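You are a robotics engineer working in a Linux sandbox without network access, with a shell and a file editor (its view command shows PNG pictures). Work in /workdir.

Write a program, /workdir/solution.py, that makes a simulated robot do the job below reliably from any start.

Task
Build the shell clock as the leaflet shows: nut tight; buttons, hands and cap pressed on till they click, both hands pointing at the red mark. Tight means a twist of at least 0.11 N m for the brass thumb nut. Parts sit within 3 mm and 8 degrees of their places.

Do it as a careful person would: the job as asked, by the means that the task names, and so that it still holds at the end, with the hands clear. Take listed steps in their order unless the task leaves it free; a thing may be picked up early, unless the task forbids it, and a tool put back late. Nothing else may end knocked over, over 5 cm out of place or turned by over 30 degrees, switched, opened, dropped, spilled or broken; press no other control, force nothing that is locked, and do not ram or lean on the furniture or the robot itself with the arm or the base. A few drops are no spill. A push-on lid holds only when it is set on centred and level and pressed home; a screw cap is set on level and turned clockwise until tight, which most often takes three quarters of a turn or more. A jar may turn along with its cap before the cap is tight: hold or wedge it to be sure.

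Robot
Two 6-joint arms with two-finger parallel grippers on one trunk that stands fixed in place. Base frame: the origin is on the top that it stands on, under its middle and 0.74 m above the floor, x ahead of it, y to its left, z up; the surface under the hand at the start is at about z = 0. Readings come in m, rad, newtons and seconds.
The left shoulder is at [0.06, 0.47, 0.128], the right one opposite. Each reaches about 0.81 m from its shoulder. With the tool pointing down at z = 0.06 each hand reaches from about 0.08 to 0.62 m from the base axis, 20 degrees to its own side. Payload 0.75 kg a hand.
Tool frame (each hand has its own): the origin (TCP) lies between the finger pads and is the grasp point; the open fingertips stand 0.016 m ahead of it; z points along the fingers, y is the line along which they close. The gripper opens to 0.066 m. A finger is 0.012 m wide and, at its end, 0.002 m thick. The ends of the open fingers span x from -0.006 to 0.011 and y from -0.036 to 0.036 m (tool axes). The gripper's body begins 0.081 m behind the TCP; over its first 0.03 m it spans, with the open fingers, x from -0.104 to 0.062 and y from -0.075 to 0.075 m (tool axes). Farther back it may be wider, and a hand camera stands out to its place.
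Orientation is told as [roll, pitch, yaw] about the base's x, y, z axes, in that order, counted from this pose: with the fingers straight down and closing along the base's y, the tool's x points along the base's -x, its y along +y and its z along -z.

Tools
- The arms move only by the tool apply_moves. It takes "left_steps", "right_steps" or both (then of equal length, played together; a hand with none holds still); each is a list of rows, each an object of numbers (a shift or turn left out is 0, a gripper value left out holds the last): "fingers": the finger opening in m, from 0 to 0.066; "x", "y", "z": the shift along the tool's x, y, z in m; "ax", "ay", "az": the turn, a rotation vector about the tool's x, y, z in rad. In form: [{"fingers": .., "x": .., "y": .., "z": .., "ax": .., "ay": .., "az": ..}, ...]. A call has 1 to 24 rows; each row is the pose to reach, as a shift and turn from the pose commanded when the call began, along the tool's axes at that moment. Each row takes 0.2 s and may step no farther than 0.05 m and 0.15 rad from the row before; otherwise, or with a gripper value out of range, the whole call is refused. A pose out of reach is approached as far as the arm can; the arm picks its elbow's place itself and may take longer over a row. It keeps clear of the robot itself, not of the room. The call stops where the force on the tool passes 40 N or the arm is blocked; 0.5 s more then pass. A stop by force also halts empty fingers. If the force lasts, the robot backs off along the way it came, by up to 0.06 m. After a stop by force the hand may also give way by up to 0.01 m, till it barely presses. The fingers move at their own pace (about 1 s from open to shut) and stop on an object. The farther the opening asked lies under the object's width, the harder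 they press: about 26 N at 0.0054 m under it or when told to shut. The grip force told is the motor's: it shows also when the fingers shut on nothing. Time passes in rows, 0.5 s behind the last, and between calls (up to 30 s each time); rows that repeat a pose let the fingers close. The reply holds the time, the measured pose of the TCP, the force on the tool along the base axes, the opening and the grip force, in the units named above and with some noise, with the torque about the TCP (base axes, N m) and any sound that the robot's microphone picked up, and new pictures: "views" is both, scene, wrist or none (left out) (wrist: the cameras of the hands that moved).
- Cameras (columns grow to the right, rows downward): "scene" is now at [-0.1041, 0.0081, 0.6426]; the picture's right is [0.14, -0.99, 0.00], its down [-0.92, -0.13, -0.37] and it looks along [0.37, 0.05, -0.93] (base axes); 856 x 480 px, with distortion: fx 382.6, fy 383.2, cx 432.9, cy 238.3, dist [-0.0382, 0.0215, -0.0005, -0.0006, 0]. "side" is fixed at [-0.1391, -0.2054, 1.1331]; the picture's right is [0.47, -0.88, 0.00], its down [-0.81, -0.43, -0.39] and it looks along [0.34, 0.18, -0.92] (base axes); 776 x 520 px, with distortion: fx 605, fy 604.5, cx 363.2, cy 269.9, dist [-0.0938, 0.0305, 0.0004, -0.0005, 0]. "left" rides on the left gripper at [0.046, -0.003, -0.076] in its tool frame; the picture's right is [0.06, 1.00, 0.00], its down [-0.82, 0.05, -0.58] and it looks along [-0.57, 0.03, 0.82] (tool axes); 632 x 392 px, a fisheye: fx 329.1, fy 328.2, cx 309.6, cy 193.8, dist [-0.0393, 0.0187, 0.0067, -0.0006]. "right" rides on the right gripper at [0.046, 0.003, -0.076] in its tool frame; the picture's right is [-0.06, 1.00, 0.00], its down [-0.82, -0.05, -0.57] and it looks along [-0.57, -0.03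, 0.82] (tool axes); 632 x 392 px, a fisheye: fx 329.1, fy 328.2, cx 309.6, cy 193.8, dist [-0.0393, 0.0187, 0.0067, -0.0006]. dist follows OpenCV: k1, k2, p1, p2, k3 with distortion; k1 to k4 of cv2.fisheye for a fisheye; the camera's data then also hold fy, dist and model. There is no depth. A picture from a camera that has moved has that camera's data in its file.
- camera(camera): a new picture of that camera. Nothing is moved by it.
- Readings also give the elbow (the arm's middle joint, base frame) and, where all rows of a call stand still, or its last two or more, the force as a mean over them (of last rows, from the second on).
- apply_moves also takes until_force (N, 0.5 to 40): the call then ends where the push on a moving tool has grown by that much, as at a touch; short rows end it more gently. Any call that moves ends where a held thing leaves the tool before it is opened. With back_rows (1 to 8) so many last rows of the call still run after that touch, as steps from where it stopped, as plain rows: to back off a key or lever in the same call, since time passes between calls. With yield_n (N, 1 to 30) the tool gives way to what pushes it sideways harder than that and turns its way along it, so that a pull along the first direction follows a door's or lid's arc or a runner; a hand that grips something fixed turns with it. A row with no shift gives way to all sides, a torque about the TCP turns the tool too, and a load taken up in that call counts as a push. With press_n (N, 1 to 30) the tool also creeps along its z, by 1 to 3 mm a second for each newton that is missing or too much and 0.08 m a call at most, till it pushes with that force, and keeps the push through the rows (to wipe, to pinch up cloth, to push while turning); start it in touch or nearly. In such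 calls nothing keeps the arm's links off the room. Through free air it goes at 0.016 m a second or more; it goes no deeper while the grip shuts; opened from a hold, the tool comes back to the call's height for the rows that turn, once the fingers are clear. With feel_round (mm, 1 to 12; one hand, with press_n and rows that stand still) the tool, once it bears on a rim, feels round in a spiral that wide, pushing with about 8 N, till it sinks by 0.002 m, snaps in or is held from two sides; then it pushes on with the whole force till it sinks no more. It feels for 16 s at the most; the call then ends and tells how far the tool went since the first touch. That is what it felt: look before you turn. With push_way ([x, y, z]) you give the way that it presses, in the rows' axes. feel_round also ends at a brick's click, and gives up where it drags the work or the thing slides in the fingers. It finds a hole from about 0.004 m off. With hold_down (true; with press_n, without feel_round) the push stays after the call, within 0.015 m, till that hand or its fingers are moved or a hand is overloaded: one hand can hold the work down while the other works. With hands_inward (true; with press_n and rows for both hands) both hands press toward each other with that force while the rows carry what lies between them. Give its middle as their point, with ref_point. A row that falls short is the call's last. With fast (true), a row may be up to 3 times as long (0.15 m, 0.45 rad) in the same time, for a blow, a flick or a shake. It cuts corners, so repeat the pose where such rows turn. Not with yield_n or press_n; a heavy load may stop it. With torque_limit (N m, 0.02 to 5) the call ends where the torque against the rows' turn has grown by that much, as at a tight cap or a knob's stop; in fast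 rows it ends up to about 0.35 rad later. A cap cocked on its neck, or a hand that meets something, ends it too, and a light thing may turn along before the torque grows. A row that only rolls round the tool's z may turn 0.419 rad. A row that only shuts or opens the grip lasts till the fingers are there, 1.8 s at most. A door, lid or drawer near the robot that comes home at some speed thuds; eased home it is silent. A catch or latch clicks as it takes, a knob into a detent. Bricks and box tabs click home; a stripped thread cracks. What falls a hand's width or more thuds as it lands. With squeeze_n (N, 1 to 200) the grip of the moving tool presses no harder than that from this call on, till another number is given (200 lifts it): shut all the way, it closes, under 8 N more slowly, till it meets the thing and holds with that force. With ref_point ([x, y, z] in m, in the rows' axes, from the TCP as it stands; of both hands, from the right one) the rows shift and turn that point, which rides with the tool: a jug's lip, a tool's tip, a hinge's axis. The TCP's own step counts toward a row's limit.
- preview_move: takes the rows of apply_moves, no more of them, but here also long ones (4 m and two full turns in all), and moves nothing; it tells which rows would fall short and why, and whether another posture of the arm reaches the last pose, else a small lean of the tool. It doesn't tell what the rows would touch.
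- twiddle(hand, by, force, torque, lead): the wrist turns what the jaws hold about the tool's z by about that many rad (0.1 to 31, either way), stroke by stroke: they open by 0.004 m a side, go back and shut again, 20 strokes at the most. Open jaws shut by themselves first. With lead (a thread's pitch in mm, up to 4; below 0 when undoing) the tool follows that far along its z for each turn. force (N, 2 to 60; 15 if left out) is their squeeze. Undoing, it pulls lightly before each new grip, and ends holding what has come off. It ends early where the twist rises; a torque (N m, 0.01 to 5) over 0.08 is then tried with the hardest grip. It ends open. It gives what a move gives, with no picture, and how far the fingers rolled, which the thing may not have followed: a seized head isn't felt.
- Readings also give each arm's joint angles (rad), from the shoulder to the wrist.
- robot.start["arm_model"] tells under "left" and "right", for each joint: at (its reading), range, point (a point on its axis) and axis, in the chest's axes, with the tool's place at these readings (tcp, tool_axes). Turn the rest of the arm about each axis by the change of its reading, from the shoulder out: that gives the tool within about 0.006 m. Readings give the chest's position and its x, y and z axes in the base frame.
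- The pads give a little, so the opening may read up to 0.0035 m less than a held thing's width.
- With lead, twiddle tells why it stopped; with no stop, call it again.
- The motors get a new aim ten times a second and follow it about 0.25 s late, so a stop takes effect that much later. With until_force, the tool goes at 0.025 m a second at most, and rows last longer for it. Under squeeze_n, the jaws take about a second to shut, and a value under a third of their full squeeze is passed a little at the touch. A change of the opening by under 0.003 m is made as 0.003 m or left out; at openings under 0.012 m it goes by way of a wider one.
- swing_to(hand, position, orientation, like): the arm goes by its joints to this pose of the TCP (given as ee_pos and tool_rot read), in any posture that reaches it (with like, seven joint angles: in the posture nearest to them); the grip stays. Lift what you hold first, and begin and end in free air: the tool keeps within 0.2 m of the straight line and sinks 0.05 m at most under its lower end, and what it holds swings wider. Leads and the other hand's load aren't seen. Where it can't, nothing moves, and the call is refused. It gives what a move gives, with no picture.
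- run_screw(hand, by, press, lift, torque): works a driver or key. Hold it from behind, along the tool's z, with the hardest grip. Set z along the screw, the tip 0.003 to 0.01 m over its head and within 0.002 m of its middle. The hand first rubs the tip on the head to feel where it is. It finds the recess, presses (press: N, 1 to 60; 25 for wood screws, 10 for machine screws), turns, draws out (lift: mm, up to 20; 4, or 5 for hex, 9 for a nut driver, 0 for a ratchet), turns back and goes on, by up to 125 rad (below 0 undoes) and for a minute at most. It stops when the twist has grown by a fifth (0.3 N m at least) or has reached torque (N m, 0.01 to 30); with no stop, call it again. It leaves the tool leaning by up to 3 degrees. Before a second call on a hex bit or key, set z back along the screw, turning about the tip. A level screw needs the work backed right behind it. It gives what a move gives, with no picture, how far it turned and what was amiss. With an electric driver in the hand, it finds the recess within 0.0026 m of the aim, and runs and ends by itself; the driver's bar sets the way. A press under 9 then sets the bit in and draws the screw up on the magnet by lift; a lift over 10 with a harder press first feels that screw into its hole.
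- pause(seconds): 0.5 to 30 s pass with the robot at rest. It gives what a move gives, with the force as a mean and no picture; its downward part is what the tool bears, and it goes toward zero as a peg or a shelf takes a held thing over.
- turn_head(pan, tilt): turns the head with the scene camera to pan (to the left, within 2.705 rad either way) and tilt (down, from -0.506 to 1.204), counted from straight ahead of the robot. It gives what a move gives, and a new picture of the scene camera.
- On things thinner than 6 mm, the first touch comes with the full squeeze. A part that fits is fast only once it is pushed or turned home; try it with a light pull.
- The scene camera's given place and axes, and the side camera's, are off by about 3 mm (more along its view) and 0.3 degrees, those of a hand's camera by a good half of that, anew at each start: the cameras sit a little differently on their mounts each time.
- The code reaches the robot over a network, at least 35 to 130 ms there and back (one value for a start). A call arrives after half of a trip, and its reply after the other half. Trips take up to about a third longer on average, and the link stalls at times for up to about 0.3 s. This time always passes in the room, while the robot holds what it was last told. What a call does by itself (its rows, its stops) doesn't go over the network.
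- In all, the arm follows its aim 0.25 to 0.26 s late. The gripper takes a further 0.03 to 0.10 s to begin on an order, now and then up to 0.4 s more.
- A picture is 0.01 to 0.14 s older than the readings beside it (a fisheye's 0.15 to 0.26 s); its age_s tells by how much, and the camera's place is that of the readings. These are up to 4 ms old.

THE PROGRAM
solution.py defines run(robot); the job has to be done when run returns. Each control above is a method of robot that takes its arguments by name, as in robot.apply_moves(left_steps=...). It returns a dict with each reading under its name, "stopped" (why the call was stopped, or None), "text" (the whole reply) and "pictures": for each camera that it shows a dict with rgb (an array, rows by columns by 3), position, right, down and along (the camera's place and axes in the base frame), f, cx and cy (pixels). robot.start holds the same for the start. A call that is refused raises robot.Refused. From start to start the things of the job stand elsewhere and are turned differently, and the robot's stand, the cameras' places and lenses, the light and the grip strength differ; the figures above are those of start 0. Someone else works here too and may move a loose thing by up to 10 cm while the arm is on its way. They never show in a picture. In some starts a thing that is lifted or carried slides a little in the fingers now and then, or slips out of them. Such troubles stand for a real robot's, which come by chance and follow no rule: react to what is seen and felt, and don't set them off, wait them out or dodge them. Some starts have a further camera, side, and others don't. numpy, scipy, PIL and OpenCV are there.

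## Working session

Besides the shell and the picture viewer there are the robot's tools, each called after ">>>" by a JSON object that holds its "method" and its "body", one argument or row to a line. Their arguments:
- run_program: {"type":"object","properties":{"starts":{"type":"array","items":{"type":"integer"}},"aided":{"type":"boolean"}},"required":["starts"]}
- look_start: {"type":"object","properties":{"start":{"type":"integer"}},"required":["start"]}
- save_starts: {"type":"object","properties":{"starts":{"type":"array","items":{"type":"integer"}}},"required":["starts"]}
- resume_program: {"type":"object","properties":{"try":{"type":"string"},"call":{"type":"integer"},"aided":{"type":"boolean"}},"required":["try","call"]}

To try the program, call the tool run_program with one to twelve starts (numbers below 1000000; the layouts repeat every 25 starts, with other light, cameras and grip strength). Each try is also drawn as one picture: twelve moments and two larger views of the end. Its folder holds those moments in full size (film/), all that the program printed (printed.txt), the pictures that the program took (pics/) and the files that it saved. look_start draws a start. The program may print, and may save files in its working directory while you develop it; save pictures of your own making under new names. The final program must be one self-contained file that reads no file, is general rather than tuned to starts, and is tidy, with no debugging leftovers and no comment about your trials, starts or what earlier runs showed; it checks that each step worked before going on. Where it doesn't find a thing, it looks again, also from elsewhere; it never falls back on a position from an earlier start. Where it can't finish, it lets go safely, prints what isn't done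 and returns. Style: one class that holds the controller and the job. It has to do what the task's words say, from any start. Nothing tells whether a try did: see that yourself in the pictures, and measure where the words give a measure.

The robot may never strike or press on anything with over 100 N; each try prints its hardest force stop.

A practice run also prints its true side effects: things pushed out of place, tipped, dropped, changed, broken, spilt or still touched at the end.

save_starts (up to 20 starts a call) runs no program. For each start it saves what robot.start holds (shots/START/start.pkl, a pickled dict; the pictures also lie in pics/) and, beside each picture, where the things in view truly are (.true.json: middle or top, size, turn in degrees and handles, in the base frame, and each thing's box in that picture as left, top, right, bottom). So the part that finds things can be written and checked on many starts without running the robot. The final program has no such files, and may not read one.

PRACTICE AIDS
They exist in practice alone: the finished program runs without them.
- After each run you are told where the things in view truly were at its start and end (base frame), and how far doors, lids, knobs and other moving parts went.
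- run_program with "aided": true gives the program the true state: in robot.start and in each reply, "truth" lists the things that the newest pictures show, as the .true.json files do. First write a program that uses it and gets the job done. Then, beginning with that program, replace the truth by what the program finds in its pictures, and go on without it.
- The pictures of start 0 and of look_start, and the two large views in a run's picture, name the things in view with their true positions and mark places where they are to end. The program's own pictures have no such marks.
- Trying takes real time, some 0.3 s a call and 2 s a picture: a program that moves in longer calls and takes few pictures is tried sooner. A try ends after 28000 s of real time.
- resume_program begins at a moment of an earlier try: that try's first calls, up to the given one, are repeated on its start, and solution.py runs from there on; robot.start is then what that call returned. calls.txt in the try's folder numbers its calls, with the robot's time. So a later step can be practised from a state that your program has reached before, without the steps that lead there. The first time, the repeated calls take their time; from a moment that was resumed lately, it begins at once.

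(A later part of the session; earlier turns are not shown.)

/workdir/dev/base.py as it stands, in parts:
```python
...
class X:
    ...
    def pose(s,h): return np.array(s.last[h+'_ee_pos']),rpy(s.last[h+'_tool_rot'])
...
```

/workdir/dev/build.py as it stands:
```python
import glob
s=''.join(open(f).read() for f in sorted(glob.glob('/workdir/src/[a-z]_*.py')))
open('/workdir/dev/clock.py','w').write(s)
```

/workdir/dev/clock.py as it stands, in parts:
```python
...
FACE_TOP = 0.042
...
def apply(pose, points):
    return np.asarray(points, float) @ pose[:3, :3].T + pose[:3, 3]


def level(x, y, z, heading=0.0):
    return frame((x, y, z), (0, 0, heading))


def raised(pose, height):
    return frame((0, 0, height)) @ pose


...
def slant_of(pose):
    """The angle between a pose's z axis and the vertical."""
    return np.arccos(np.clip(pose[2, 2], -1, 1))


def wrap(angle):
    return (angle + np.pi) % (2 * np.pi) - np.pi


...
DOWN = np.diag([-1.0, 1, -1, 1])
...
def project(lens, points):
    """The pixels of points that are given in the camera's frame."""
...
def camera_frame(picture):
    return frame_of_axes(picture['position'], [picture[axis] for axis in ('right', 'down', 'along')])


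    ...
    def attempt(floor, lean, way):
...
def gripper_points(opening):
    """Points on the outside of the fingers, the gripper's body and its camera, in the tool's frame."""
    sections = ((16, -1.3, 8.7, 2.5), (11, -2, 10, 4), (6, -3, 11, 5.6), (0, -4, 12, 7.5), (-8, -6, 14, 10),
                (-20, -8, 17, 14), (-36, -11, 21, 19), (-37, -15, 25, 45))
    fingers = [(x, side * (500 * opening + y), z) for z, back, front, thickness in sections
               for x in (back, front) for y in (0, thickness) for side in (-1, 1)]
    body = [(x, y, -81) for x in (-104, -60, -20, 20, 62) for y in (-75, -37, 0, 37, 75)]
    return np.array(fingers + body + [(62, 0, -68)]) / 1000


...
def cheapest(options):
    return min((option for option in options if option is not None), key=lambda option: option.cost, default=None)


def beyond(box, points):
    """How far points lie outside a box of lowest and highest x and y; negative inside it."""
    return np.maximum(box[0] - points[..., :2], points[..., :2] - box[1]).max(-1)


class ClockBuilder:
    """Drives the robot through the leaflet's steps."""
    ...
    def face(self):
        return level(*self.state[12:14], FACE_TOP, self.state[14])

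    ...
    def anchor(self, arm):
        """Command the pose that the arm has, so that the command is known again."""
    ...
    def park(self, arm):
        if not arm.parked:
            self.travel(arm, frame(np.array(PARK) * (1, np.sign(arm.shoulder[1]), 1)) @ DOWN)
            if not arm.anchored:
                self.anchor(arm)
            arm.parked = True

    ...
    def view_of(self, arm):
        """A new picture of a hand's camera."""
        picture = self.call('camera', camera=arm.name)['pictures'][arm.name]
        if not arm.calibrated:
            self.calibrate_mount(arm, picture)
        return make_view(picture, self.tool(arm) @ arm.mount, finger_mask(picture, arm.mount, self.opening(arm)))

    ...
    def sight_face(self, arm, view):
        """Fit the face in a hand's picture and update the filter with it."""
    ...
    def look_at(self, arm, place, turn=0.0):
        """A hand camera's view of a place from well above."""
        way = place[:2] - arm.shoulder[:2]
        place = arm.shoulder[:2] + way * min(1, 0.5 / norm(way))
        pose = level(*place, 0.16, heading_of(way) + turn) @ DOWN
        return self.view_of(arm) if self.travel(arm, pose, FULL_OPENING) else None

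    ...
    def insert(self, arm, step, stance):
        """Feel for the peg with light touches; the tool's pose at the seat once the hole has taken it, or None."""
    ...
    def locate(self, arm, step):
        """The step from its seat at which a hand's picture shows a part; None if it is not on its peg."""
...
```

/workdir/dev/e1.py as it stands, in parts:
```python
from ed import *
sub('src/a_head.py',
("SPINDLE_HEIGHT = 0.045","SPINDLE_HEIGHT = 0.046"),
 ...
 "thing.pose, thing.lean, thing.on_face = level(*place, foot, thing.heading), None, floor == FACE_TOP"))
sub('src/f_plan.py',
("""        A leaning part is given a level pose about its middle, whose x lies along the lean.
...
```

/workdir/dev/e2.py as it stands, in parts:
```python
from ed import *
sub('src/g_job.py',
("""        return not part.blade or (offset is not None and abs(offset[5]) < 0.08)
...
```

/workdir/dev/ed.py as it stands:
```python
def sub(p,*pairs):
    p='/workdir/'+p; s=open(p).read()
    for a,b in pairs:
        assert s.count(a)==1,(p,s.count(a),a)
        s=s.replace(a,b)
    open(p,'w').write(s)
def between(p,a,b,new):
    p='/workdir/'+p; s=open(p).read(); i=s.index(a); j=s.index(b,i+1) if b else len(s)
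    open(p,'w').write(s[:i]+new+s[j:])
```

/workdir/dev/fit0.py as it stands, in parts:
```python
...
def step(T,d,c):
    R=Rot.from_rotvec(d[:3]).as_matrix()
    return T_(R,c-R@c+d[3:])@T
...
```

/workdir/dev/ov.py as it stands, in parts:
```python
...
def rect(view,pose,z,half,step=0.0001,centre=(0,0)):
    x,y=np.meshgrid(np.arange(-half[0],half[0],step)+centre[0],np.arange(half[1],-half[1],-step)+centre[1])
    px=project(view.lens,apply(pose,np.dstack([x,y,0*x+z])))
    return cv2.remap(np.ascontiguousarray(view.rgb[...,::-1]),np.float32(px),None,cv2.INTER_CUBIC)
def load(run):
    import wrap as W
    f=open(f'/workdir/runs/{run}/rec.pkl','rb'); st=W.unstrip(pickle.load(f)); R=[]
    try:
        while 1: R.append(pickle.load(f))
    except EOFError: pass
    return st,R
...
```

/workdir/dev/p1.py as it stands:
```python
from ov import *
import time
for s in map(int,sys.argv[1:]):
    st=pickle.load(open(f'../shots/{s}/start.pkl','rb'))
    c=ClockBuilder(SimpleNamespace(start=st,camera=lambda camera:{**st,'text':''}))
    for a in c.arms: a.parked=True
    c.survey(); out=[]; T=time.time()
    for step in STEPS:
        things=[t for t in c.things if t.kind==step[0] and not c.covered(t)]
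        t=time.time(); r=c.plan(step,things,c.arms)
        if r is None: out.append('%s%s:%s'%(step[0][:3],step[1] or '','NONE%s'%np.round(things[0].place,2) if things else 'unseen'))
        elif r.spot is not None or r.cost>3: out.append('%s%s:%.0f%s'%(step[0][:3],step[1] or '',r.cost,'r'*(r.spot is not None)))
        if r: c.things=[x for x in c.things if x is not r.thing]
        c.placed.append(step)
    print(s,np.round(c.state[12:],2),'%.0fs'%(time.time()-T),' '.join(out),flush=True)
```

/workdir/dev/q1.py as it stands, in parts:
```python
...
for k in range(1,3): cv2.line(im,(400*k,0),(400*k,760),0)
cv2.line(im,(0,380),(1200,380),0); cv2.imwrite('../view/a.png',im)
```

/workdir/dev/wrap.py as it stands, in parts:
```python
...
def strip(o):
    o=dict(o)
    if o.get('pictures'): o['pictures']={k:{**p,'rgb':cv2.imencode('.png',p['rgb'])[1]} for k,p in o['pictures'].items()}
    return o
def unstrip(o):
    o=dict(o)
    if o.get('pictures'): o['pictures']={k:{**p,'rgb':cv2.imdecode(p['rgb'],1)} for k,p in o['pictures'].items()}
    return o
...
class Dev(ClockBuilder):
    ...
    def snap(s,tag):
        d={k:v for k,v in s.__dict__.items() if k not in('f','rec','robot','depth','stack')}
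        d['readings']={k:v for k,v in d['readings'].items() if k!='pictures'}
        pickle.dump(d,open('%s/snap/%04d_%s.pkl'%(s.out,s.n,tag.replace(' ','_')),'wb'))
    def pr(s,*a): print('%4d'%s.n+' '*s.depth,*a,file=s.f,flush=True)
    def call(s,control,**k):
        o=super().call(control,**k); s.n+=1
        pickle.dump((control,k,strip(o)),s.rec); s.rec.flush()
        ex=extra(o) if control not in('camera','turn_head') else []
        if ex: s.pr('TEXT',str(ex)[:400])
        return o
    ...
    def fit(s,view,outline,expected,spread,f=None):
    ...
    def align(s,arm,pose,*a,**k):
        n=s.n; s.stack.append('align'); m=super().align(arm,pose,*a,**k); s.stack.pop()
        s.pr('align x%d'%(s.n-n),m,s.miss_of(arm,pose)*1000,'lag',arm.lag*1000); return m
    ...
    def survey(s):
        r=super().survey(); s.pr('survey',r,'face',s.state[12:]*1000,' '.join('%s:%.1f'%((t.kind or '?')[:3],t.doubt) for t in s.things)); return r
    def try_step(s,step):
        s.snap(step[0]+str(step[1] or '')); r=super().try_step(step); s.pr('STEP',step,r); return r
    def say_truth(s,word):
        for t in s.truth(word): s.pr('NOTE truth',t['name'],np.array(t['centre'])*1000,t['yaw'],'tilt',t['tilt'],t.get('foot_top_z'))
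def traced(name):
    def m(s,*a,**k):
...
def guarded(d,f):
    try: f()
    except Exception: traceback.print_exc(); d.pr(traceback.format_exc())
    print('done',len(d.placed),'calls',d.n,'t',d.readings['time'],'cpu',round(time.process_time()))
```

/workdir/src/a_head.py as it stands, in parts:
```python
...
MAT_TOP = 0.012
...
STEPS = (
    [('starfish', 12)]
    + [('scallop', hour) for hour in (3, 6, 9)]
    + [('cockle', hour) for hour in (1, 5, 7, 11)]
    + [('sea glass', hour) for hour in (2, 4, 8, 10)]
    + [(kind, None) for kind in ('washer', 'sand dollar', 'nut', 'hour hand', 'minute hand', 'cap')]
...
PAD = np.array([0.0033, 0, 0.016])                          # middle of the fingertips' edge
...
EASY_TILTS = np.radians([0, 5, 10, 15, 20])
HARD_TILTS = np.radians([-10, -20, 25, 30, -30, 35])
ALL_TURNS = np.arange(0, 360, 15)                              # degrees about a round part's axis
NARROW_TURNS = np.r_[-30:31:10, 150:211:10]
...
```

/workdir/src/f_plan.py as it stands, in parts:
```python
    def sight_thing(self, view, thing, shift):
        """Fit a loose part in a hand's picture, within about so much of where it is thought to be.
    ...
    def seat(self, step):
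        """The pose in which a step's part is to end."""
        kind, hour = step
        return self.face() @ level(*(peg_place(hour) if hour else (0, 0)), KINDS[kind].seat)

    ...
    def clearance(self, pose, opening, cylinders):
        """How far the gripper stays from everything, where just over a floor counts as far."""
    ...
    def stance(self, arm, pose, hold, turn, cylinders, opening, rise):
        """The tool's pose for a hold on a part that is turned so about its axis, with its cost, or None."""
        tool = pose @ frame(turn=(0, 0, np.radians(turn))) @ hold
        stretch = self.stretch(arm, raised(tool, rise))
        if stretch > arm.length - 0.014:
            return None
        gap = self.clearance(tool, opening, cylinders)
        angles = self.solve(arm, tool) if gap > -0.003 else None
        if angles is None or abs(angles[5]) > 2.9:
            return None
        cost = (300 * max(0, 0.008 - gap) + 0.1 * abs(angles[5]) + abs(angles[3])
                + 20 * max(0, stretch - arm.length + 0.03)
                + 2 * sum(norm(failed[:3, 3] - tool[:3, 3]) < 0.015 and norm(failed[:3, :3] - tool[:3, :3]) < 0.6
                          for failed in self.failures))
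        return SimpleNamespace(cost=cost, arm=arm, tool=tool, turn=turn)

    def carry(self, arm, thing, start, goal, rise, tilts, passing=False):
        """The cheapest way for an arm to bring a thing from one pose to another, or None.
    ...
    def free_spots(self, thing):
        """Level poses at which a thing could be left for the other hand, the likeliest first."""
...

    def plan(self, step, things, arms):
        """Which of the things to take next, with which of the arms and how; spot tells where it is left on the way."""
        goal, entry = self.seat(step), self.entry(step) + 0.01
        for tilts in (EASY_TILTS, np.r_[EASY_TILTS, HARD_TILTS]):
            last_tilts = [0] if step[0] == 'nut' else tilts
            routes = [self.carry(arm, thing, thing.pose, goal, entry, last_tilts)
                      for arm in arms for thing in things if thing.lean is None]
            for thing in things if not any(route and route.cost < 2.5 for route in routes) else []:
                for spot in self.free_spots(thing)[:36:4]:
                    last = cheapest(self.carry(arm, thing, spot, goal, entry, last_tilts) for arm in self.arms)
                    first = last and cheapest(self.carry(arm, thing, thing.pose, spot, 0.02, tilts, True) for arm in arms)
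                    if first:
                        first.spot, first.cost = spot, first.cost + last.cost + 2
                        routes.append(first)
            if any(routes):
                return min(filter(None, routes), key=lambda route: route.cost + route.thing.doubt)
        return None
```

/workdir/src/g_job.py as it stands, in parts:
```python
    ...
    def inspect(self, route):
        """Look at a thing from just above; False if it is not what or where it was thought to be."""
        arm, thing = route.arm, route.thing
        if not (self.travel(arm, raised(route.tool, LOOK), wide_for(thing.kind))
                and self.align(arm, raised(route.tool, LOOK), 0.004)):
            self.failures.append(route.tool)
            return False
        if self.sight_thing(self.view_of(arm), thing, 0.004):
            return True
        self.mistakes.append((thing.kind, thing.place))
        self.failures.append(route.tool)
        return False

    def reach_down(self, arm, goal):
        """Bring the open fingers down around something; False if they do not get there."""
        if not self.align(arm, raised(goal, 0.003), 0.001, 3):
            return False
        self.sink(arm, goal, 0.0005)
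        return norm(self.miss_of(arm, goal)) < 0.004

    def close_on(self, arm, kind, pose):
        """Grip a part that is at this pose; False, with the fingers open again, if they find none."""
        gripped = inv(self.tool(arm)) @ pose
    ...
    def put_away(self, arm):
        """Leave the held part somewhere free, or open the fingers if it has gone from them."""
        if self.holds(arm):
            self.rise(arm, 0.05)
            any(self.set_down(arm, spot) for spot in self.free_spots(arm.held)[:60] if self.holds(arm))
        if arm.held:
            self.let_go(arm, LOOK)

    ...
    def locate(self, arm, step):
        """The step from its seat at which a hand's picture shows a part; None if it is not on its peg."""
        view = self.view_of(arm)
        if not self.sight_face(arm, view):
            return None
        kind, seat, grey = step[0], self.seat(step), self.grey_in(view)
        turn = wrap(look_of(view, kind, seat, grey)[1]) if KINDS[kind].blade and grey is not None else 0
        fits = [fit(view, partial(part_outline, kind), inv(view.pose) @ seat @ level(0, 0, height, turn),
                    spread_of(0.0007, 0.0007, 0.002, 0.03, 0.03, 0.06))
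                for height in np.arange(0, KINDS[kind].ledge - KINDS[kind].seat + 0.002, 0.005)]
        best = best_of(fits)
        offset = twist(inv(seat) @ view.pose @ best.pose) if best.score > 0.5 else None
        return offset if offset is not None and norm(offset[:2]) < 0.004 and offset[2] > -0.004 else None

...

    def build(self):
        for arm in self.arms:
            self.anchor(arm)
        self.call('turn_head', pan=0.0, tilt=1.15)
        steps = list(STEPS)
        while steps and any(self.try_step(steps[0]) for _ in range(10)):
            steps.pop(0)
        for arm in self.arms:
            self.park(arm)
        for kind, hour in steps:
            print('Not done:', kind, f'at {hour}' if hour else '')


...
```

```bash
cd /workdir/dev; python - <<'EOF'
from ed import *
sub('src/a_head.py',("HARD_TILTS = np.radians([-10, -20, 25, 30, -30, 35])\n","ALL_TILTS = np.radians([0, 5, 10, 15, 20, -10, -20, 25, 30, -30, 35])\nPASSING_TILTS = np.radians([0, 10, 20, -10, -20, 30, -30, -35, 40, -40])\n"),
 ("MAST = ","BASE_ROOM = 0.14                                            # the robot keeps its knuckles so far from its bases\nMAST = "))
sub('src/d_top.py',("body = [(x, y, -81) for","body = [(x, y, -73) for"),("[(62, 0, -68)]","[(62, 0, -62)]"))
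sub('src/f_plan.py',("""        gap = self.clearance(tool, opening, cylinders)
""","""        knuckles = apply(tool, [(0, -0.03, -0.026), (0, 0.03, -0.026)]) - arm.shoulder
        gap = min(self.clearance(tool, opening, cylinders), norm(knuckles[:, :2], axis=1).min() - BASE_ROOM)
"""))
between('src/f_plan.py',"    def plan(",None,'''    def plan(self, step, things, arms):
        """Which of the things to take next, with which of the arms and how; spot tells where it is left on the way."""
        goal, entry, routes = self.seat(step), self.entry(step) + 0.01, []

        def found(cost):
            return any(route and route.cost < cost for route in routes)

        for tilts, first_tilts in ((EASY_TILTS, EASY_TILTS), (ALL_TILTS, PASSING_TILTS)):
            tilts = [0] if step[0] == 'nut' else tilts
            routes += [self.carry(arm, thing, thing.pose, goal, entry, tilts)
                       for arm in arms for thing in things if thing.lean is None]
            for thing in things if not found(2.5) else []:
                lasts = [(spot, cheapest(self.carry(arm, thing, spot, goal, entry, tilts) for arm in self.arms))
                         for spot in self.free_spots(thing)[:36:4]]
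                for spot, last in sorted((pair for pair in lasts if pair[1]), key=lambda pair: pair[1].cost)[:4]:
                    first = cheapest(self.carry(arm, thing, thing.pose, spot, 0.02, first_tilts, True) for arm in arms)
                    if first:
                        first.spot, first.cost = spot, first.cost + last.cost + 2
                        routes.append(first)
            if found(4):
                break
        return min(filter(None, routes), key=lambda route: route.cost + route.thing.doubt, default=None)
''')
sub('src/g_job.py',("np.r_[EASY_TILTS, HARD_TILTS]","ALL_TILTS"),
("""        if self.sight_thing(self.view_of(arm), thing, 0.004):
            return True
""","""        before = thing.pose[:2, 3]
        if self.sight_thing(self.view_of(arm), thing, 0.004):
            shift = thing.pose[:2, 3] - before
            for other in self.things:
                other.pose[:2, 3] += shift if other is not thing and norm(shift) < 0.012 else 0
            return True
"""),
('''    def reach_down(self, arm, goal):
        """Bring the open fingers down around something; False if they do not get there."""
        if not self.align(arm, raised(goal, 0.003), 0.001, 3):
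''','''    def reach_down(self, arm, goal):
        """Bring the open fingers down around something; False if they do not get there.

        Beside the mat they feel their way from its top on.
        """
        tips = apply(goal, PAD)
        height = MAT_TOP + 0.002 - tips[2] if beyond(self.mat, tips) < 0.035 else 0
        if not self.align(arm, raised(goal, max(0.003, height)), 0.001, 3):
'''),
("""        fits = [fit(view, partial(part_outline, kind), inv(view.pose) @ seat""","""        fits = [fit(view, partial(loose_outline, kind), inv(view.pose) @ seat"""),
("if best.score > 0.5 else None","if best.score > 0.45 else None"))
between('src/g_job.py',"    def build(",None,'''    def attempt(self, step):
        """One go at a step, after which no hand holds anything, whatever has happened."""
        try:
            return self.try_step(step)
        except Exception as error:
            print('Breaking off a go at the', step[0], 'because of:', repr(error))
            for arm in self.arms:
                self.anchor(arm)
                if arm.held:
                    self.put_away(arm)
            return False

    def build(self):
        for arm in self.arms:
            self.anchor(arm)
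        self.call('turn_head', pan=0.0, tilt=1.15)
        steps = list(STEPS)
        while steps and any(self.attempt(steps[0]) for _ in range(10)):
            steps.pop(0)
        for arm in self.arms:
            self.park(arm)
        for kind, hour in steps:
            print('Not done:', kind, f'at {hour}' if hour else '')


def run(robot):
    ClockBuilder(robot).build()
''')
sub('dev/wrap.py',("""        s.snap(step[0]+str(step[1] or '')); r=super().try_step(step); s.pr('STEP',step,r); return r""","""        s.snap(step[0]+str(step[1] or ''))
        try: r=super().try_step(step)
        except Exception: s.pr('NOTE',traceback.format_exc()); raise
        s.pr('STEP',step,r); return r"""))
EOF
python build.py; (python p1.py 0 1 2 3 4 5 6 7 8 9 10 11 12 > /tmp/p0.txt & python p1.py 13 14 15 16 17 18 19 20 21 22 23 24 > /tmp/p1.txt; wait); cat /tmp/p0.txt /tmp/p1.txt
```

```text
Traceback (most recent call last):
  File "<stdin>", line 4, in <module>
  File "/workdir/dev/ed.py", line 4, in sub
    assert s.count(a)==1,(p,s.count(a),a)
           ^^^^^^^^^^^^^
AssertionError: ('/workdir/src/d_top.py', 0, 'body = [(x, y, -81) for')
Traceback (most recent call last):
  File "/workdir/dev/p1.py", line 10, in <module>
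    t=time.time(); r=c.plan(step,things,c.arms)
                     ~~~~~~^^^^^^^^^^^^^^^^^^^^
  File "/workdir/dev/clock.py", line 1208, in plan
    for tilts in (EASY_TILTS, np.r_[EASY_TILTS, HARD_TILTS]):
                                                ^^^^^^^^^^
NameError: name 'HARD_TILTS' is not defined. Did you mean: 'EASY_TILTS'?
Traceback (most recent call last):
  File "/workdir/dev/p1.py", line 10, in <module>
    t=time.time(); r=c.plan(step,things,c.arms)
                     ~~~~~~^^^^^^^^^^^^^^^^^^^^
  File "/workdir/dev/clock.py", line 1208, in plan
    for tilts in (EASY_TILTS, np.r_[EASY_TILTS, HARD_TILTS]):
                                                ^^^^^^^^^^
NameError: name 'HARD_TILTS' is not defined. Did you mean: 'EASY_TILTS'?
```

```bash
cd /workdir/dev; cat >> ed.py <<'EOF'
import glob
def where(a):
    fs=[f[9:] for f in sorted(glob.glob('/workdir/src/*.py')) if a in open(f).read()]
    assert len(fs)==1,(fs,a); return fs[0]
def S(*pairs):
    for a,b in pairs: sub(where(a),(a,b))
def B(a,b,new): between(where(a),a,b,new)
EOF
python - <<'EOF'
from ed import *
S(("body = [(x, y, -81) for","body = [(x, y, -73) for"),("[(62, 0, -68)]","[(62, 0, -62)]"))
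S(("""        gap = self.clearance(tool, opening, cylinders)
""","""        knuckles = apply(tool, [(0, -0.03, -0.026), (0, 0.03, -0.026)]) - arm.shoulder
        gap = min(self.clearance(tool, opening, cylinders), norm(knuckles[:, :2], axis=1).min() - BASE_ROOM)
"""))
B("    def plan(",None,'''    def plan(self, step, things, arms):
        """Which of the things to take next, with which of the arms and how; spot tells where it is left on the way."""
        goal, entry, routes = self.seat(step), self.entry(step) + 0.01, []

        def found(cost):
            return any(route and route.cost < cost for route in routes)

        for tilts, first_tilts in ((EASY_TILTS, EASY_TILTS), (ALL_TILTS, PASSING_TILTS)):
            tilts = [0] if step[0] == 'nut' else tilts
            routes += [self.carry(arm, thing, thing.pose, goal, entry, tilts)
                       for arm in arms for thing in things if thing.lean is None]
            for thing in things if not found(2.5) else []:
                lasts = [(spot, cheapest(self.carry(arm, thing, spot, goal, entry, tilts) for arm in self.arms))
                         for spot in self.free_spots(thing)[:36:4]]
                for spot, last in sorted((pair for pair in lasts if pair[1]), key=lambda pair: pair[1].cost)[:4]:
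                    first = cheapest(self.carry(arm, thing, thing.pose, spot, 0.02, first_tilts, True) for arm in arms)
                    if first:
                        first.spot, first.cost = spot, first.cost + last.cost + 2
                        routes.append(first)
            if found(4):
                break
        return min(filter(None, routes), key=lambda route: route.cost + route.thing.doubt, default=None)
''')
sub('src/g_job.py',("np.r_[EASY_TILTS, HARD_TILTS]","ALL_TILTS"),
("""        if self.sight_thing(self.view_of(arm), thing, 0.004):
            return True
""","""        before = thing.pose[:2, 3]
        if self.sight_thing(self.view_of(arm), thing, 0.004):
            shift = thing.pose[:2, 3] - before
            for other in self.things:
                other.pose[:2, 3] += shift if other is not thing and norm(shift) < 0.012 else 0
            return True
"""),
('''    def reach_down(self, arm, goal):
        """Bring the open fingers down around something; False if they do not get there."""
        if not self.align(arm, raised(goal, 0.003), 0.001, 3):
''','''    def reach_down(self, arm, goal):
        """Bring the open fingers down around something; False if they do not get there.

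        Beside the mat they feel their way from its top on.
        """
        tips = apply(goal, PAD)
        height = MAT_TOP + 0.002 - tips[2] if beyond(self.mat, tips) < 0.035 else 0
        if not self.align(arm, raised(goal, max(0.003, height)), 0.001, 3):
'''),
("""        fits = [fit(view, partial(part_outline, kind), inv(view.pose) @ seat""","""        fits = [fit(view, partial(loose_outline, kind), inv(view.pose) @ seat"""),
("if best.score > 0.5 else None","if best.score > 0.45 else None"))
between('src/g_job.py',"    def build(",None,'''    def attempt(self, step):
        """One go at a step, after which no hand holds anything, whatever has happened."""
        try:
            return self.try_step(step)
        except Exception as error:
            print('Breaking off a go at the', step[0], 'because of:', repr(error))
            for arm in self.arms:
                self.anchor(arm)
                if arm.held:
                    self.put_away(arm)
            return False

    def build(self):
        for arm in self.arms:
            self.anchor(arm)
        self.call('turn_head', pan=0.0, tilt=1.15)
        steps = list(STEPS)
        while steps and any(self.attempt(steps[0]) for _ in range(10)):
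            steps.pop(0)
        for arm in self.arms:
            self.park(arm)
        for kind, hour in steps:
            print('Not done:', kind, f'at {hour}' if hour else '')


def run(robot):
    ClockBuilder(robot).build()
''')
sub('dev/wrap.py',("""        s.snap(step[0]+str(step[1] or '')); r=super().try_step(step); s.pr('STEP',step,r); return r""","""        s.snap(step[0]+str(step[1] or ''))
        try: r=super().try_step(step)
        except Exception: s.pr('NOTE',traceback.format_exc()); raise
        s.pr('STEP',step,r); return r"""))
sub('dev/p1.py',("'%s%s:%.0f%s'%(step[0][:3],step[1] or '',r.cost,'r'*(r.spot is not None))","'%s%s:%.1f%s%.0f'%(step[0][:3],step[1] or '',r.cost,'r' if r.spot is not None else 'd',np.degrees(slant_of(r.hold@DOWN)))"))
EOF
python build.py; (python p1.py 0 1 2 3 4 5 6 7 8 9 10 11 12 > /tmp/p0.txt & python p1.py 13 14 15 16 17 18 19 20 21 22 23 24 > /tmp/p1.txt; wait); cat /tmp/p0.txt /tmp/p1.txt
```

```text
0 [0.19 0.02 1.57] 4s 
1 [ 0.35  0.04 -0.01] 5s nut:2.6r0
2 [0.3  0.04 0.  ] 7s nut:2.6r0
3 [ 0.35 -0.05  0.01] 24s sta12:2.3r0 sca3:2.1r0 coc1:2.0r0
4 [ 0.34 -0.05  0.01] 38s sta12:2.2r0 coc1:2.1r0 sea4:2.1r0
5 [ 0.36 -0.07 -0.13] 38s sta12:2.3r0 sca3:2.0r0 coc1:3.3r0 sea4:2.1r0
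6 [ 0.34 -0.01  0.  ] 13s sea2:2.0r0
7 [ 0.3  -0.01  0.  ] 5s 
8 [ 0.3  -0.01 -0.  ] 16s sca3:3.0r0 hou:3.3r0
9 [ 0.34 -0.05 -0.  ] 14s sta12:2.2r0 coc1:2.1r0
10 [ 0.3  -0.01 -0.  ] 3s 
11 [0.3  0.04 0.01] 9s coc11:3.1d0 nut:2.7r0
12 [ 0.3  0.  -0. ] 4s 
13 [ 0.31 -0.01  1.65] 10s coc5:2.0r0
14 [ 0.35 -0.18  1.48] 28s sta12:4.0d20 sca9:2.0r0 coc7:2.1r0 sea8:2.1r0 sea10:2.0r0
15 [ 0.3  -0.01  0.  ] 14s min:4.1r10
16 [ 0.3  -0.06  0.03] 27s coc1:2.0r0 sea2:2.0r0
17 [ 0.34  0.04 -0.04] 6s nut:2.6r0 hou:2.4r0
18 [ 0.35 -0.1  -0.01] 20s sta12:3.0r0 sca9:unseen coc11:3.5d20 sea4:2.1r0
19 [ 0.3  -0.01 -0.  ] 4s 
20 [ 0.32 -0.08  1.46] 25s sca6:2.0r0 coc5:2.0r0 coc7:2.1r0 nut:2.6r0
21 [ 0.35 -0.05 -0.  ] 30s sta12:2.3r0 sca3:2.1r0 coc1:2.1r0 sea2:2.0r0
22 [ 0.3  -0.    0.06] 4s 
23 [ 0.29 -0.   -0.  ] 6s 
24 [ 0.22 -0.    2.89] 6s sea10:3.4d30
```

```bash
cd /workdir/dev; python - <<'EOF'
from ed import *
S(("BASE_ROOM = 0.14 ","BASE_ROOM = 0.146"),("[0, 5, 10, 15, 20, -10, -20, 25, 30, -30, 35]","[0, 5, 10, 15, 20, -10, -20, 25, 30, 35]"))
EOF
python build.py; python p1.py 0 24 49 2>&1 | tail -3; cat > sv.py <<'EOF'
"""python sv.py RUN [index]: redo a survey on a run's scene picture and draw it"""
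from ov import *
import wrap as W
st,R=load(sys.argv[1]); idx=[i for i,(ct,k,o) in enumerate(R) if ct=='camera' and k['camera']=='scene']; i=idx[int(sys.argv[2]) if len(sys.argv)>2 else 0]
o=W.unstrip(R[i][2]); c=ClockBuilder(SimpleNamespace(start=st,camera=lambda camera:o))
for a in c.arms: a.parked=True
c.survey(); p=o['pictures']['scene']; im=np.ascontiguousarray(p['rgb'][...,::-1]); T=inv(camera_frame(p))
for t in c.things:
    u=project(p,apply(T,t.pose[:3,3])); cv2.putText(im,(t.kind or '?')[:3]+'%.1f'%t.doubt,(int(u[0])+6,int(u[1])),0,.35,(0,255,255),1)
print(c.mat,c.leaflet); cv2.imwrite('../view/a.png',im)
EOF
python sv.py 018_start18
```

```text
    st=pickle.load(open(f'../shots/{s}/start.pkl','rb'))
                   ~~~~^^^^^^^^^^^^^^^^^^^^^^^^^^^^^^^^
FileNotFoundError: [Errno 2] No such file or directory: '../shots/49/start.pkl'
[[ 0.2 -0.5]
 [ 0.5  0.3]] -0.12499999999999944
```

View /workdir/view/a.png

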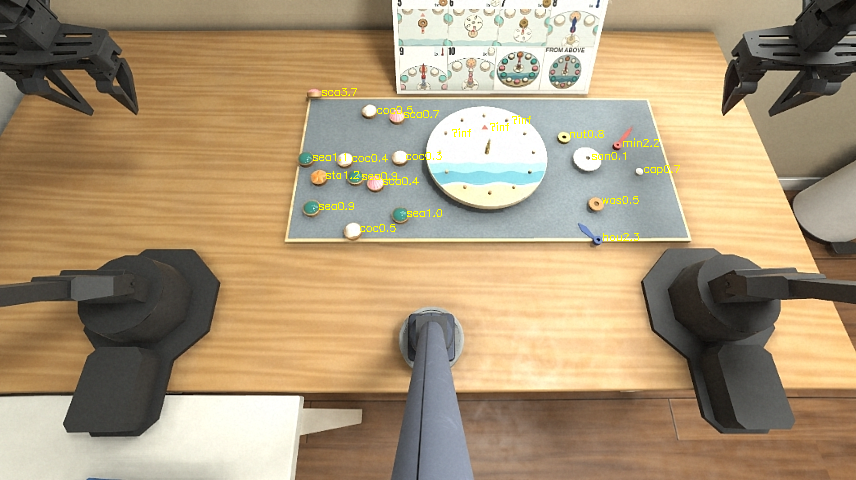

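```bash
cd /workdir/dev; python - <<'EOF'
from ed import *
S(("""            thing.lean, thing.on_face = None, floor == FACE_TOP
        return things
""","""            thing.lean, thing.on_face = None, floor == FACE_TOP
        return [thing for thing in things if thing.kind or not thing.on_face or thing.radius > 0.01]
"""))
open('wrap.py','a').write('''
def final_check(d):
    """development only: a close picture of the result, and the hands' headings"""
    if len(d.placed)<18: return
    arm=min(d.arms,key=lambda a:norm(a.shoulder[:2]-d.state[12:14])); ims=[]
    for turn in (0,1.2):
        v=d.look_at(arm,d.state[12:14],turn)
        if v is None or not d.sight_face(arm,v): continue
        ims.append(ov.rect(v,inv(v.pose)@d.face()@level(0,0,0,-np.pi/2),0.027,(.115,.115),.0006))
        for step in STEPS[-3:]:
            d._step=step; o=ClockBuilder.locate(d,arm,step); d.pr('NOTE final',step[0],None if o is None else o*1000)
    if ims: cv2.imwrite('final.png',np.hstack(ims))
    d.park(arm)
''')
EOF
python build.py; cat > ../solution.py <<'EOF'
import sys; sys.path.insert(0,'/workdir/dev')
from wrap import *
def run(robot):
    d=Dev(robot); guarded(d,lambda:(d.build(),final_check(d)))
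EOF
python -c "import wrap"
```

```text
(no output)
```

>>> {"method": "run_program", "body": {
  "starts": [50,57,36,45],
  "aided": true
}}

```text
start 50: the program ran to its end; ended at 972 s after 477 calls; force stops 0; side effects: none; picture: runs/021_start50/film.png
truly, at the start (base frame, m): clock face middle [0.182, 0.026, 0.049], turned 0.0 degrees; cork washer middle [0.146, -0.206, 0.022], turned 90.0 degrees; drilled sand dollar middle [0.246, -0.206, 0.024], turned 90.0 degrees; starfish button middle [0.195, 0.343, 0.019], turned -175.0 degrees; scallop button middle [0.349, 0.351, 0.02], turned -116.0 degrees; scallop button middle [0.206, 0.174, 0.02], turned -90.0 degrees; scallop button middle [0.361, 0.174, 0.02], turned -90.0 degrees; cockle button middle [0.286, 0.174, 0.021], turned -90.0 degrees; cockle button middle [0.041, 0.238, 0.009], turned 135.0 degrees; cockle button middle [0.265, 0.3, 0.021], turned 21.0 degrees; cockle button middle [0.342, 0.247, 0.021], turned 27.0 degrees; sea glass button middle [0.031, 0.174, 0.009], turned 125.0 degrees; sea glass button middle [0.276, 0.359, 0.021], turned -16.0 degrees; sea glass button middle [0.206, 0.244, 0.021], turned -90.0 degrees; sea glass button middle [0.092, 0.354, 0.021], turned 146.0 degrees; brass thumb nut middle [0.327, -0.158, 0.016], turned 25.0 degrees
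truly, at the end (base frame, m): clock face middle [0.309, 0.178, 0.049], turned -2.0 degrees; cork washer middle [0.146, -0.206, 0.022], turned 90.0 degrees; drilled sand dollar middle [0.246, -0.206, 0.024], turned 90.0 degrees; starfish button middle [0.312, 0.267, 0.049], turned 154.0 degrees; scallop button middle [0.22, 0.181, 0.05], turned -90.0 degrees; scallop button middle [0.398, 0.175, 0.05], turned -93.0 degrees; scallop button middle [0.307, 0.089, 0.05], turned -77.0 degrees; cockle button middle [0.267, 0.256, 0.051], turned 175.0 degrees; cockle button middle [0.352, 0.099, 0.051], turned -167.0 degrees; cockle button middle [0.356, 0.253, 0.051], turned 4.0 degrees; cockle button middle [0.263, 0.102, 0.051], turned -6.0 degrees; sea glass button middle [0.388, 0.22, 0.051], turned 153.0 degrees; sea glass button middle [0.385, 0.131, 0.051], turned -78.0 degrees; sea glass button middle [0.231, 0.136, 0.051], turned -47.0 degrees; sea glass button middle [0.202, 0.038, 0.021], turned -171.0 degrees; brass thumb nut middle [0.327, -0.158, 0.016], turned 25.0 degrees
Not done: sea glass at 10
Not done: washer 
Not done: sand dollar 
Not done: nut 
Not done: hour hand 
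Not done: minute hand 
Not done: cap 
done 11 calls 475 t 971.7 cpu 126

start 57: the program ran to its end; ended at 1615 s after 837 calls; force stops 0; side effects: none; picture: runs/021_start57/film.png
truly, at the start (base frame, m): clock face middle [0.296, -0.006, 0.049], turned -90.0 degrees; cork washer middle [0.196, -0.206, 0.022], turned 90.0 degrees; drilled sand dollar middle [0.296, -0.206, 0.024], turned 90.0 degrees; starfish button middle [0.215, 0.327, 0.019], turned -65.0 degrees; scallop button middle [0.411, 0.36, 0.02], turned 128.0 degrees; scallop button middle [0.26, 0.202, 0.02], turned 164.0 degrees; scallop button middle [0.396, 0.2, 0.02], turned 98.0 degrees; cockle button middle [0.336, 0.174, 0.021], turned -90.0 degrees; cockle button middle [0.118, 0.257, 0.017], turned 158.0 degrees; cockle button middle [0.336, 0.244, 0.021], turned -90.0 degrees; cockle button middle [0.453, 0.251, 0.021], turned -92.0 degrees; sea glass button middle [0.139, 0.196, 0.021], turned 44.0 degrees; sea glass button middle [0.31, 0.351, 0.021], turned 30.0 degrees; sea glass button middle [0.256, 0.244, 0.021], turned -90.0 degrees; sea glass button middle [0.144, 0.356, 0.021], turned 149.0 degrees; brass thumb nut middle [0.397, -0.137, 0.016], turned -179.0 degrees
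truly, at the end (base frame, m): clock face middle [0.292, -0.01, 0.049], turned -90.0 degrees; cork washer middle [0.292, -0.009, 0.044], turned 66.0 degrees; drilled sand dollar middle [0.293, -0.01, 0.049], turned 100.0 degrees; starfish button middle [0.381, -0.01, 0.049], turned -80.0 degrees; scallop button middle [0.293, 0.079, 0.05], turned 84.0 degrees; scallop button middle [0.292, -0.099, 0.05], turned 138.0 degrees; scallop button middle [0.203, -0.009, 0.05], turned 52.0 degrees; cockle button middle [0.215, -0.054, 0.051], turned -120.0 degrees; cockle button middle [0.369, 0.035, 0.051], turned 127.0 degrees; cockle button middle [0.369, -0.054, 0.051], turned -102.0 degrees; cockle button middle [0.215, 0.035, 0.051], turned 147.0 degrees; sea glass button middle [0.337, -0.087, 0.051], turned 15.0 degrees; sea glass button middle [0.248, 0.068, 0.051], turned -60.0 degrees; sea glass button middle [0.248, -0.086, 0.051], turned -89.0 degrees; sea glass button middle [0.337, 0.067, 0.051], turned 149.0 degrees; brass thumb nut middle [0.292, -0.01, 0.057], turned 149.0 degrees
done 18 calls 837 t 1615.2 cpu 87

start 36: the program ran to its end; ended at 1585 s after 829 calls; force stops 0; side effects: none; picture: runs/021_start36/film.png
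truly, at the start (base frame, m): clock face middle [0.296, 0.044, 0.049], turned -90.0 degrees; cork washer middle [0.196, -0.156, 0.022], turned 90.0 degrees; drilled sand dollar middle [0.296, -0.156, 0.024], turned 90.0 degrees; starfish button middle [0.217, 0.402, 0.019], turned -176.0 degrees; scallop button middle [0.354, 0.385, 0.02], turned 10.0 degrees; scallop button middle [0.256, 0.224, 0.02], turned -90.0 degrees; scallop button middle [0.423, 0.245, 0.02], turned -168.0 degrees; cockle button middle [0.336, 0.224, 0.021], turned -90.0 degrees; cockle button middle [0.104, 0.305, 0.009], turned 140.0 degrees; cockle button middle [0.311, 0.291, 0.021], turned -179.0 degrees; cockle button middle [0.411, 0.294, 0.021], turned -90.0 degrees; sea glass button middle [0.115, 0.237, 0.015], turned -1.0 degrees; sea glass button middle [0.277, 0.363, 0.021], turned 131.0 degrees; sea glass button middle [0.256, 0.294, 0.021], turned -90.0 degrees; sea glass button middle [0.181, 0.364, 0.021], turned -90.0 degrees; brass thumb nut middle [0.358, -0.135, 0.016], turned 117.0 degrees
truly, at the end (base frame, m): clock face middle [0.289, 0.043, 0.049], turned -91.0 degrees; cork washer middle [0.289, 0.043, 0.044], turned 82.0 degrees; drilled sand dollar middle [0.289, 0.043, 0.049], turned 89.0 degrees; starfish button middle [0.378, 0.041, 0.049], turned 151.0 degrees; scallop button middle [0.291, 0.132, 0.05], turned -36.0 degrees; scallop button middle [0.287, -0.046, 0.05], turned -108.0 degrees; scallop button middle [0.2, 0.044, 0.05], turned -50.0 degrees; cockle button middle [0.211, 0.0, 0.051], turned -123.0 degrees; cockle button middle [0.367, 0.085, 0.051], turned -118.0 degrees; cockle button middle [0.213, 0.089, 0.051], turned 149.0 degrees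; cockle button middle [0.365, -0.004, 0.051], turned -121.0 degrees; sea glass button middle [0.332, -0.035, 0.051], turned -102.0 degrees; sea glass button middle [0.246, 0.121, 0.051], turned 159.0 degrees; sea glass button middle [0.335, 0.119, 0.051], turned -108.0 degrees; sea glass button middle [0.243, -0.034, 0.051], turned -107.0 degrees; brass thumb nut middle [0.289, 0.043, 0.057], turned 139.0 degrees
done 18 calls 829 t 1585.0 cpu 80

start 45: the program ran to its end; ended at 1769 s after 895 calls; force stops 0; side effects: none; picture: runs/021_start45/film.png
truly, at the start (base frame, m): clock face middle [0.314, -0.074, 0.049], turned -1.0 degrees; cork washer middle [0.246, -0.256, 0.022], turned 90.0 degrees; drilled sand dollar middle [0.346, -0.256, 0.024], turned 90.0 degrees; starfish button middle [0.306, 0.264, 0.019], turned -90.0 degrees; scallop button middle [0.434, 0.309, 0.02], turned 72.0 degrees; scallop button middle [0.306, 0.124, 0.02], turned -90.0 degrees; scallop button middle [0.43, 0.109, 0.02], turned 60.0 degrees; cockle button middle [0.386, 0.124, 0.021], turned -90.0 degrees; cockle button middle [0.168, 0.185, 0.017], turned 157.0 degrees; cockle button middle [0.386, 0.194, 0.021], turned -90.0 degrees; cockle button middle [0.423, 0.193, 0.021], turned 139.0 degrees; sea glass button middle [0.185, 0.117, 0.021], turned 174.0 degrees; sea glass button middle [0.386, 0.264, 0.021], turned -90.0 degrees; sea glass button middle [0.306, 0.194, 0.021], turned -90.0 degrees; sea glass button middle [0.204, 0.282, 0.021], turned -33.0 degrees; brass thumb nut middle [0.35, 0.076, 0.016], turned 134.0 degrees
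truly, at the end (base frame, m): clock face middle [0.309, -0.079, 0.049], turned 0.0 degrees; cork washer middle [0.309, -0.079, 0.044], turned 105.0 degrees; drilled sand dollar middle [0.309, -0.079, 0.049], turned 90.0 degrees; starfish button middle [0.31, 0.01, 0.049], turned -105.0 degrees; scallop button middle [0.309, -0.168, 0.05], turned -3.0 degrees; scallop button middle [0.398, -0.079, 0.05], turned -104.0 degrees; scallop button middle [0.22, -0.078, 0.05], turned 30.0 degrees; cockle button middle [0.264, -0.156, 0.051], turned -135.0 degrees; cockle button middle [0.265, -0.001, 0.051], turned 99.0 degrees; cockle button middle [0.353, -0.156, 0.051], turned -136.0 degrees; cockle button middle [0.354, -0.002, 0.051], turned 80.0 degrees; sea glass button middle [0.386, -0.124, 0.051], turned 146.0 degrees; sea glass button middle [0.387, -0.035, 0.051], turned -120.0 degrees; sea glass button middle [0.232, -0.034, 0.051], turned -135.0 degrees; sea glass button middle [0.232, -0.123, 0.051], turned -63.0 degrees; brass thumb nut middle [0.309, -0.079, 0.057], turned 91.0 degrees
done 18 calls 895 t 1768.8 cpu 124
```

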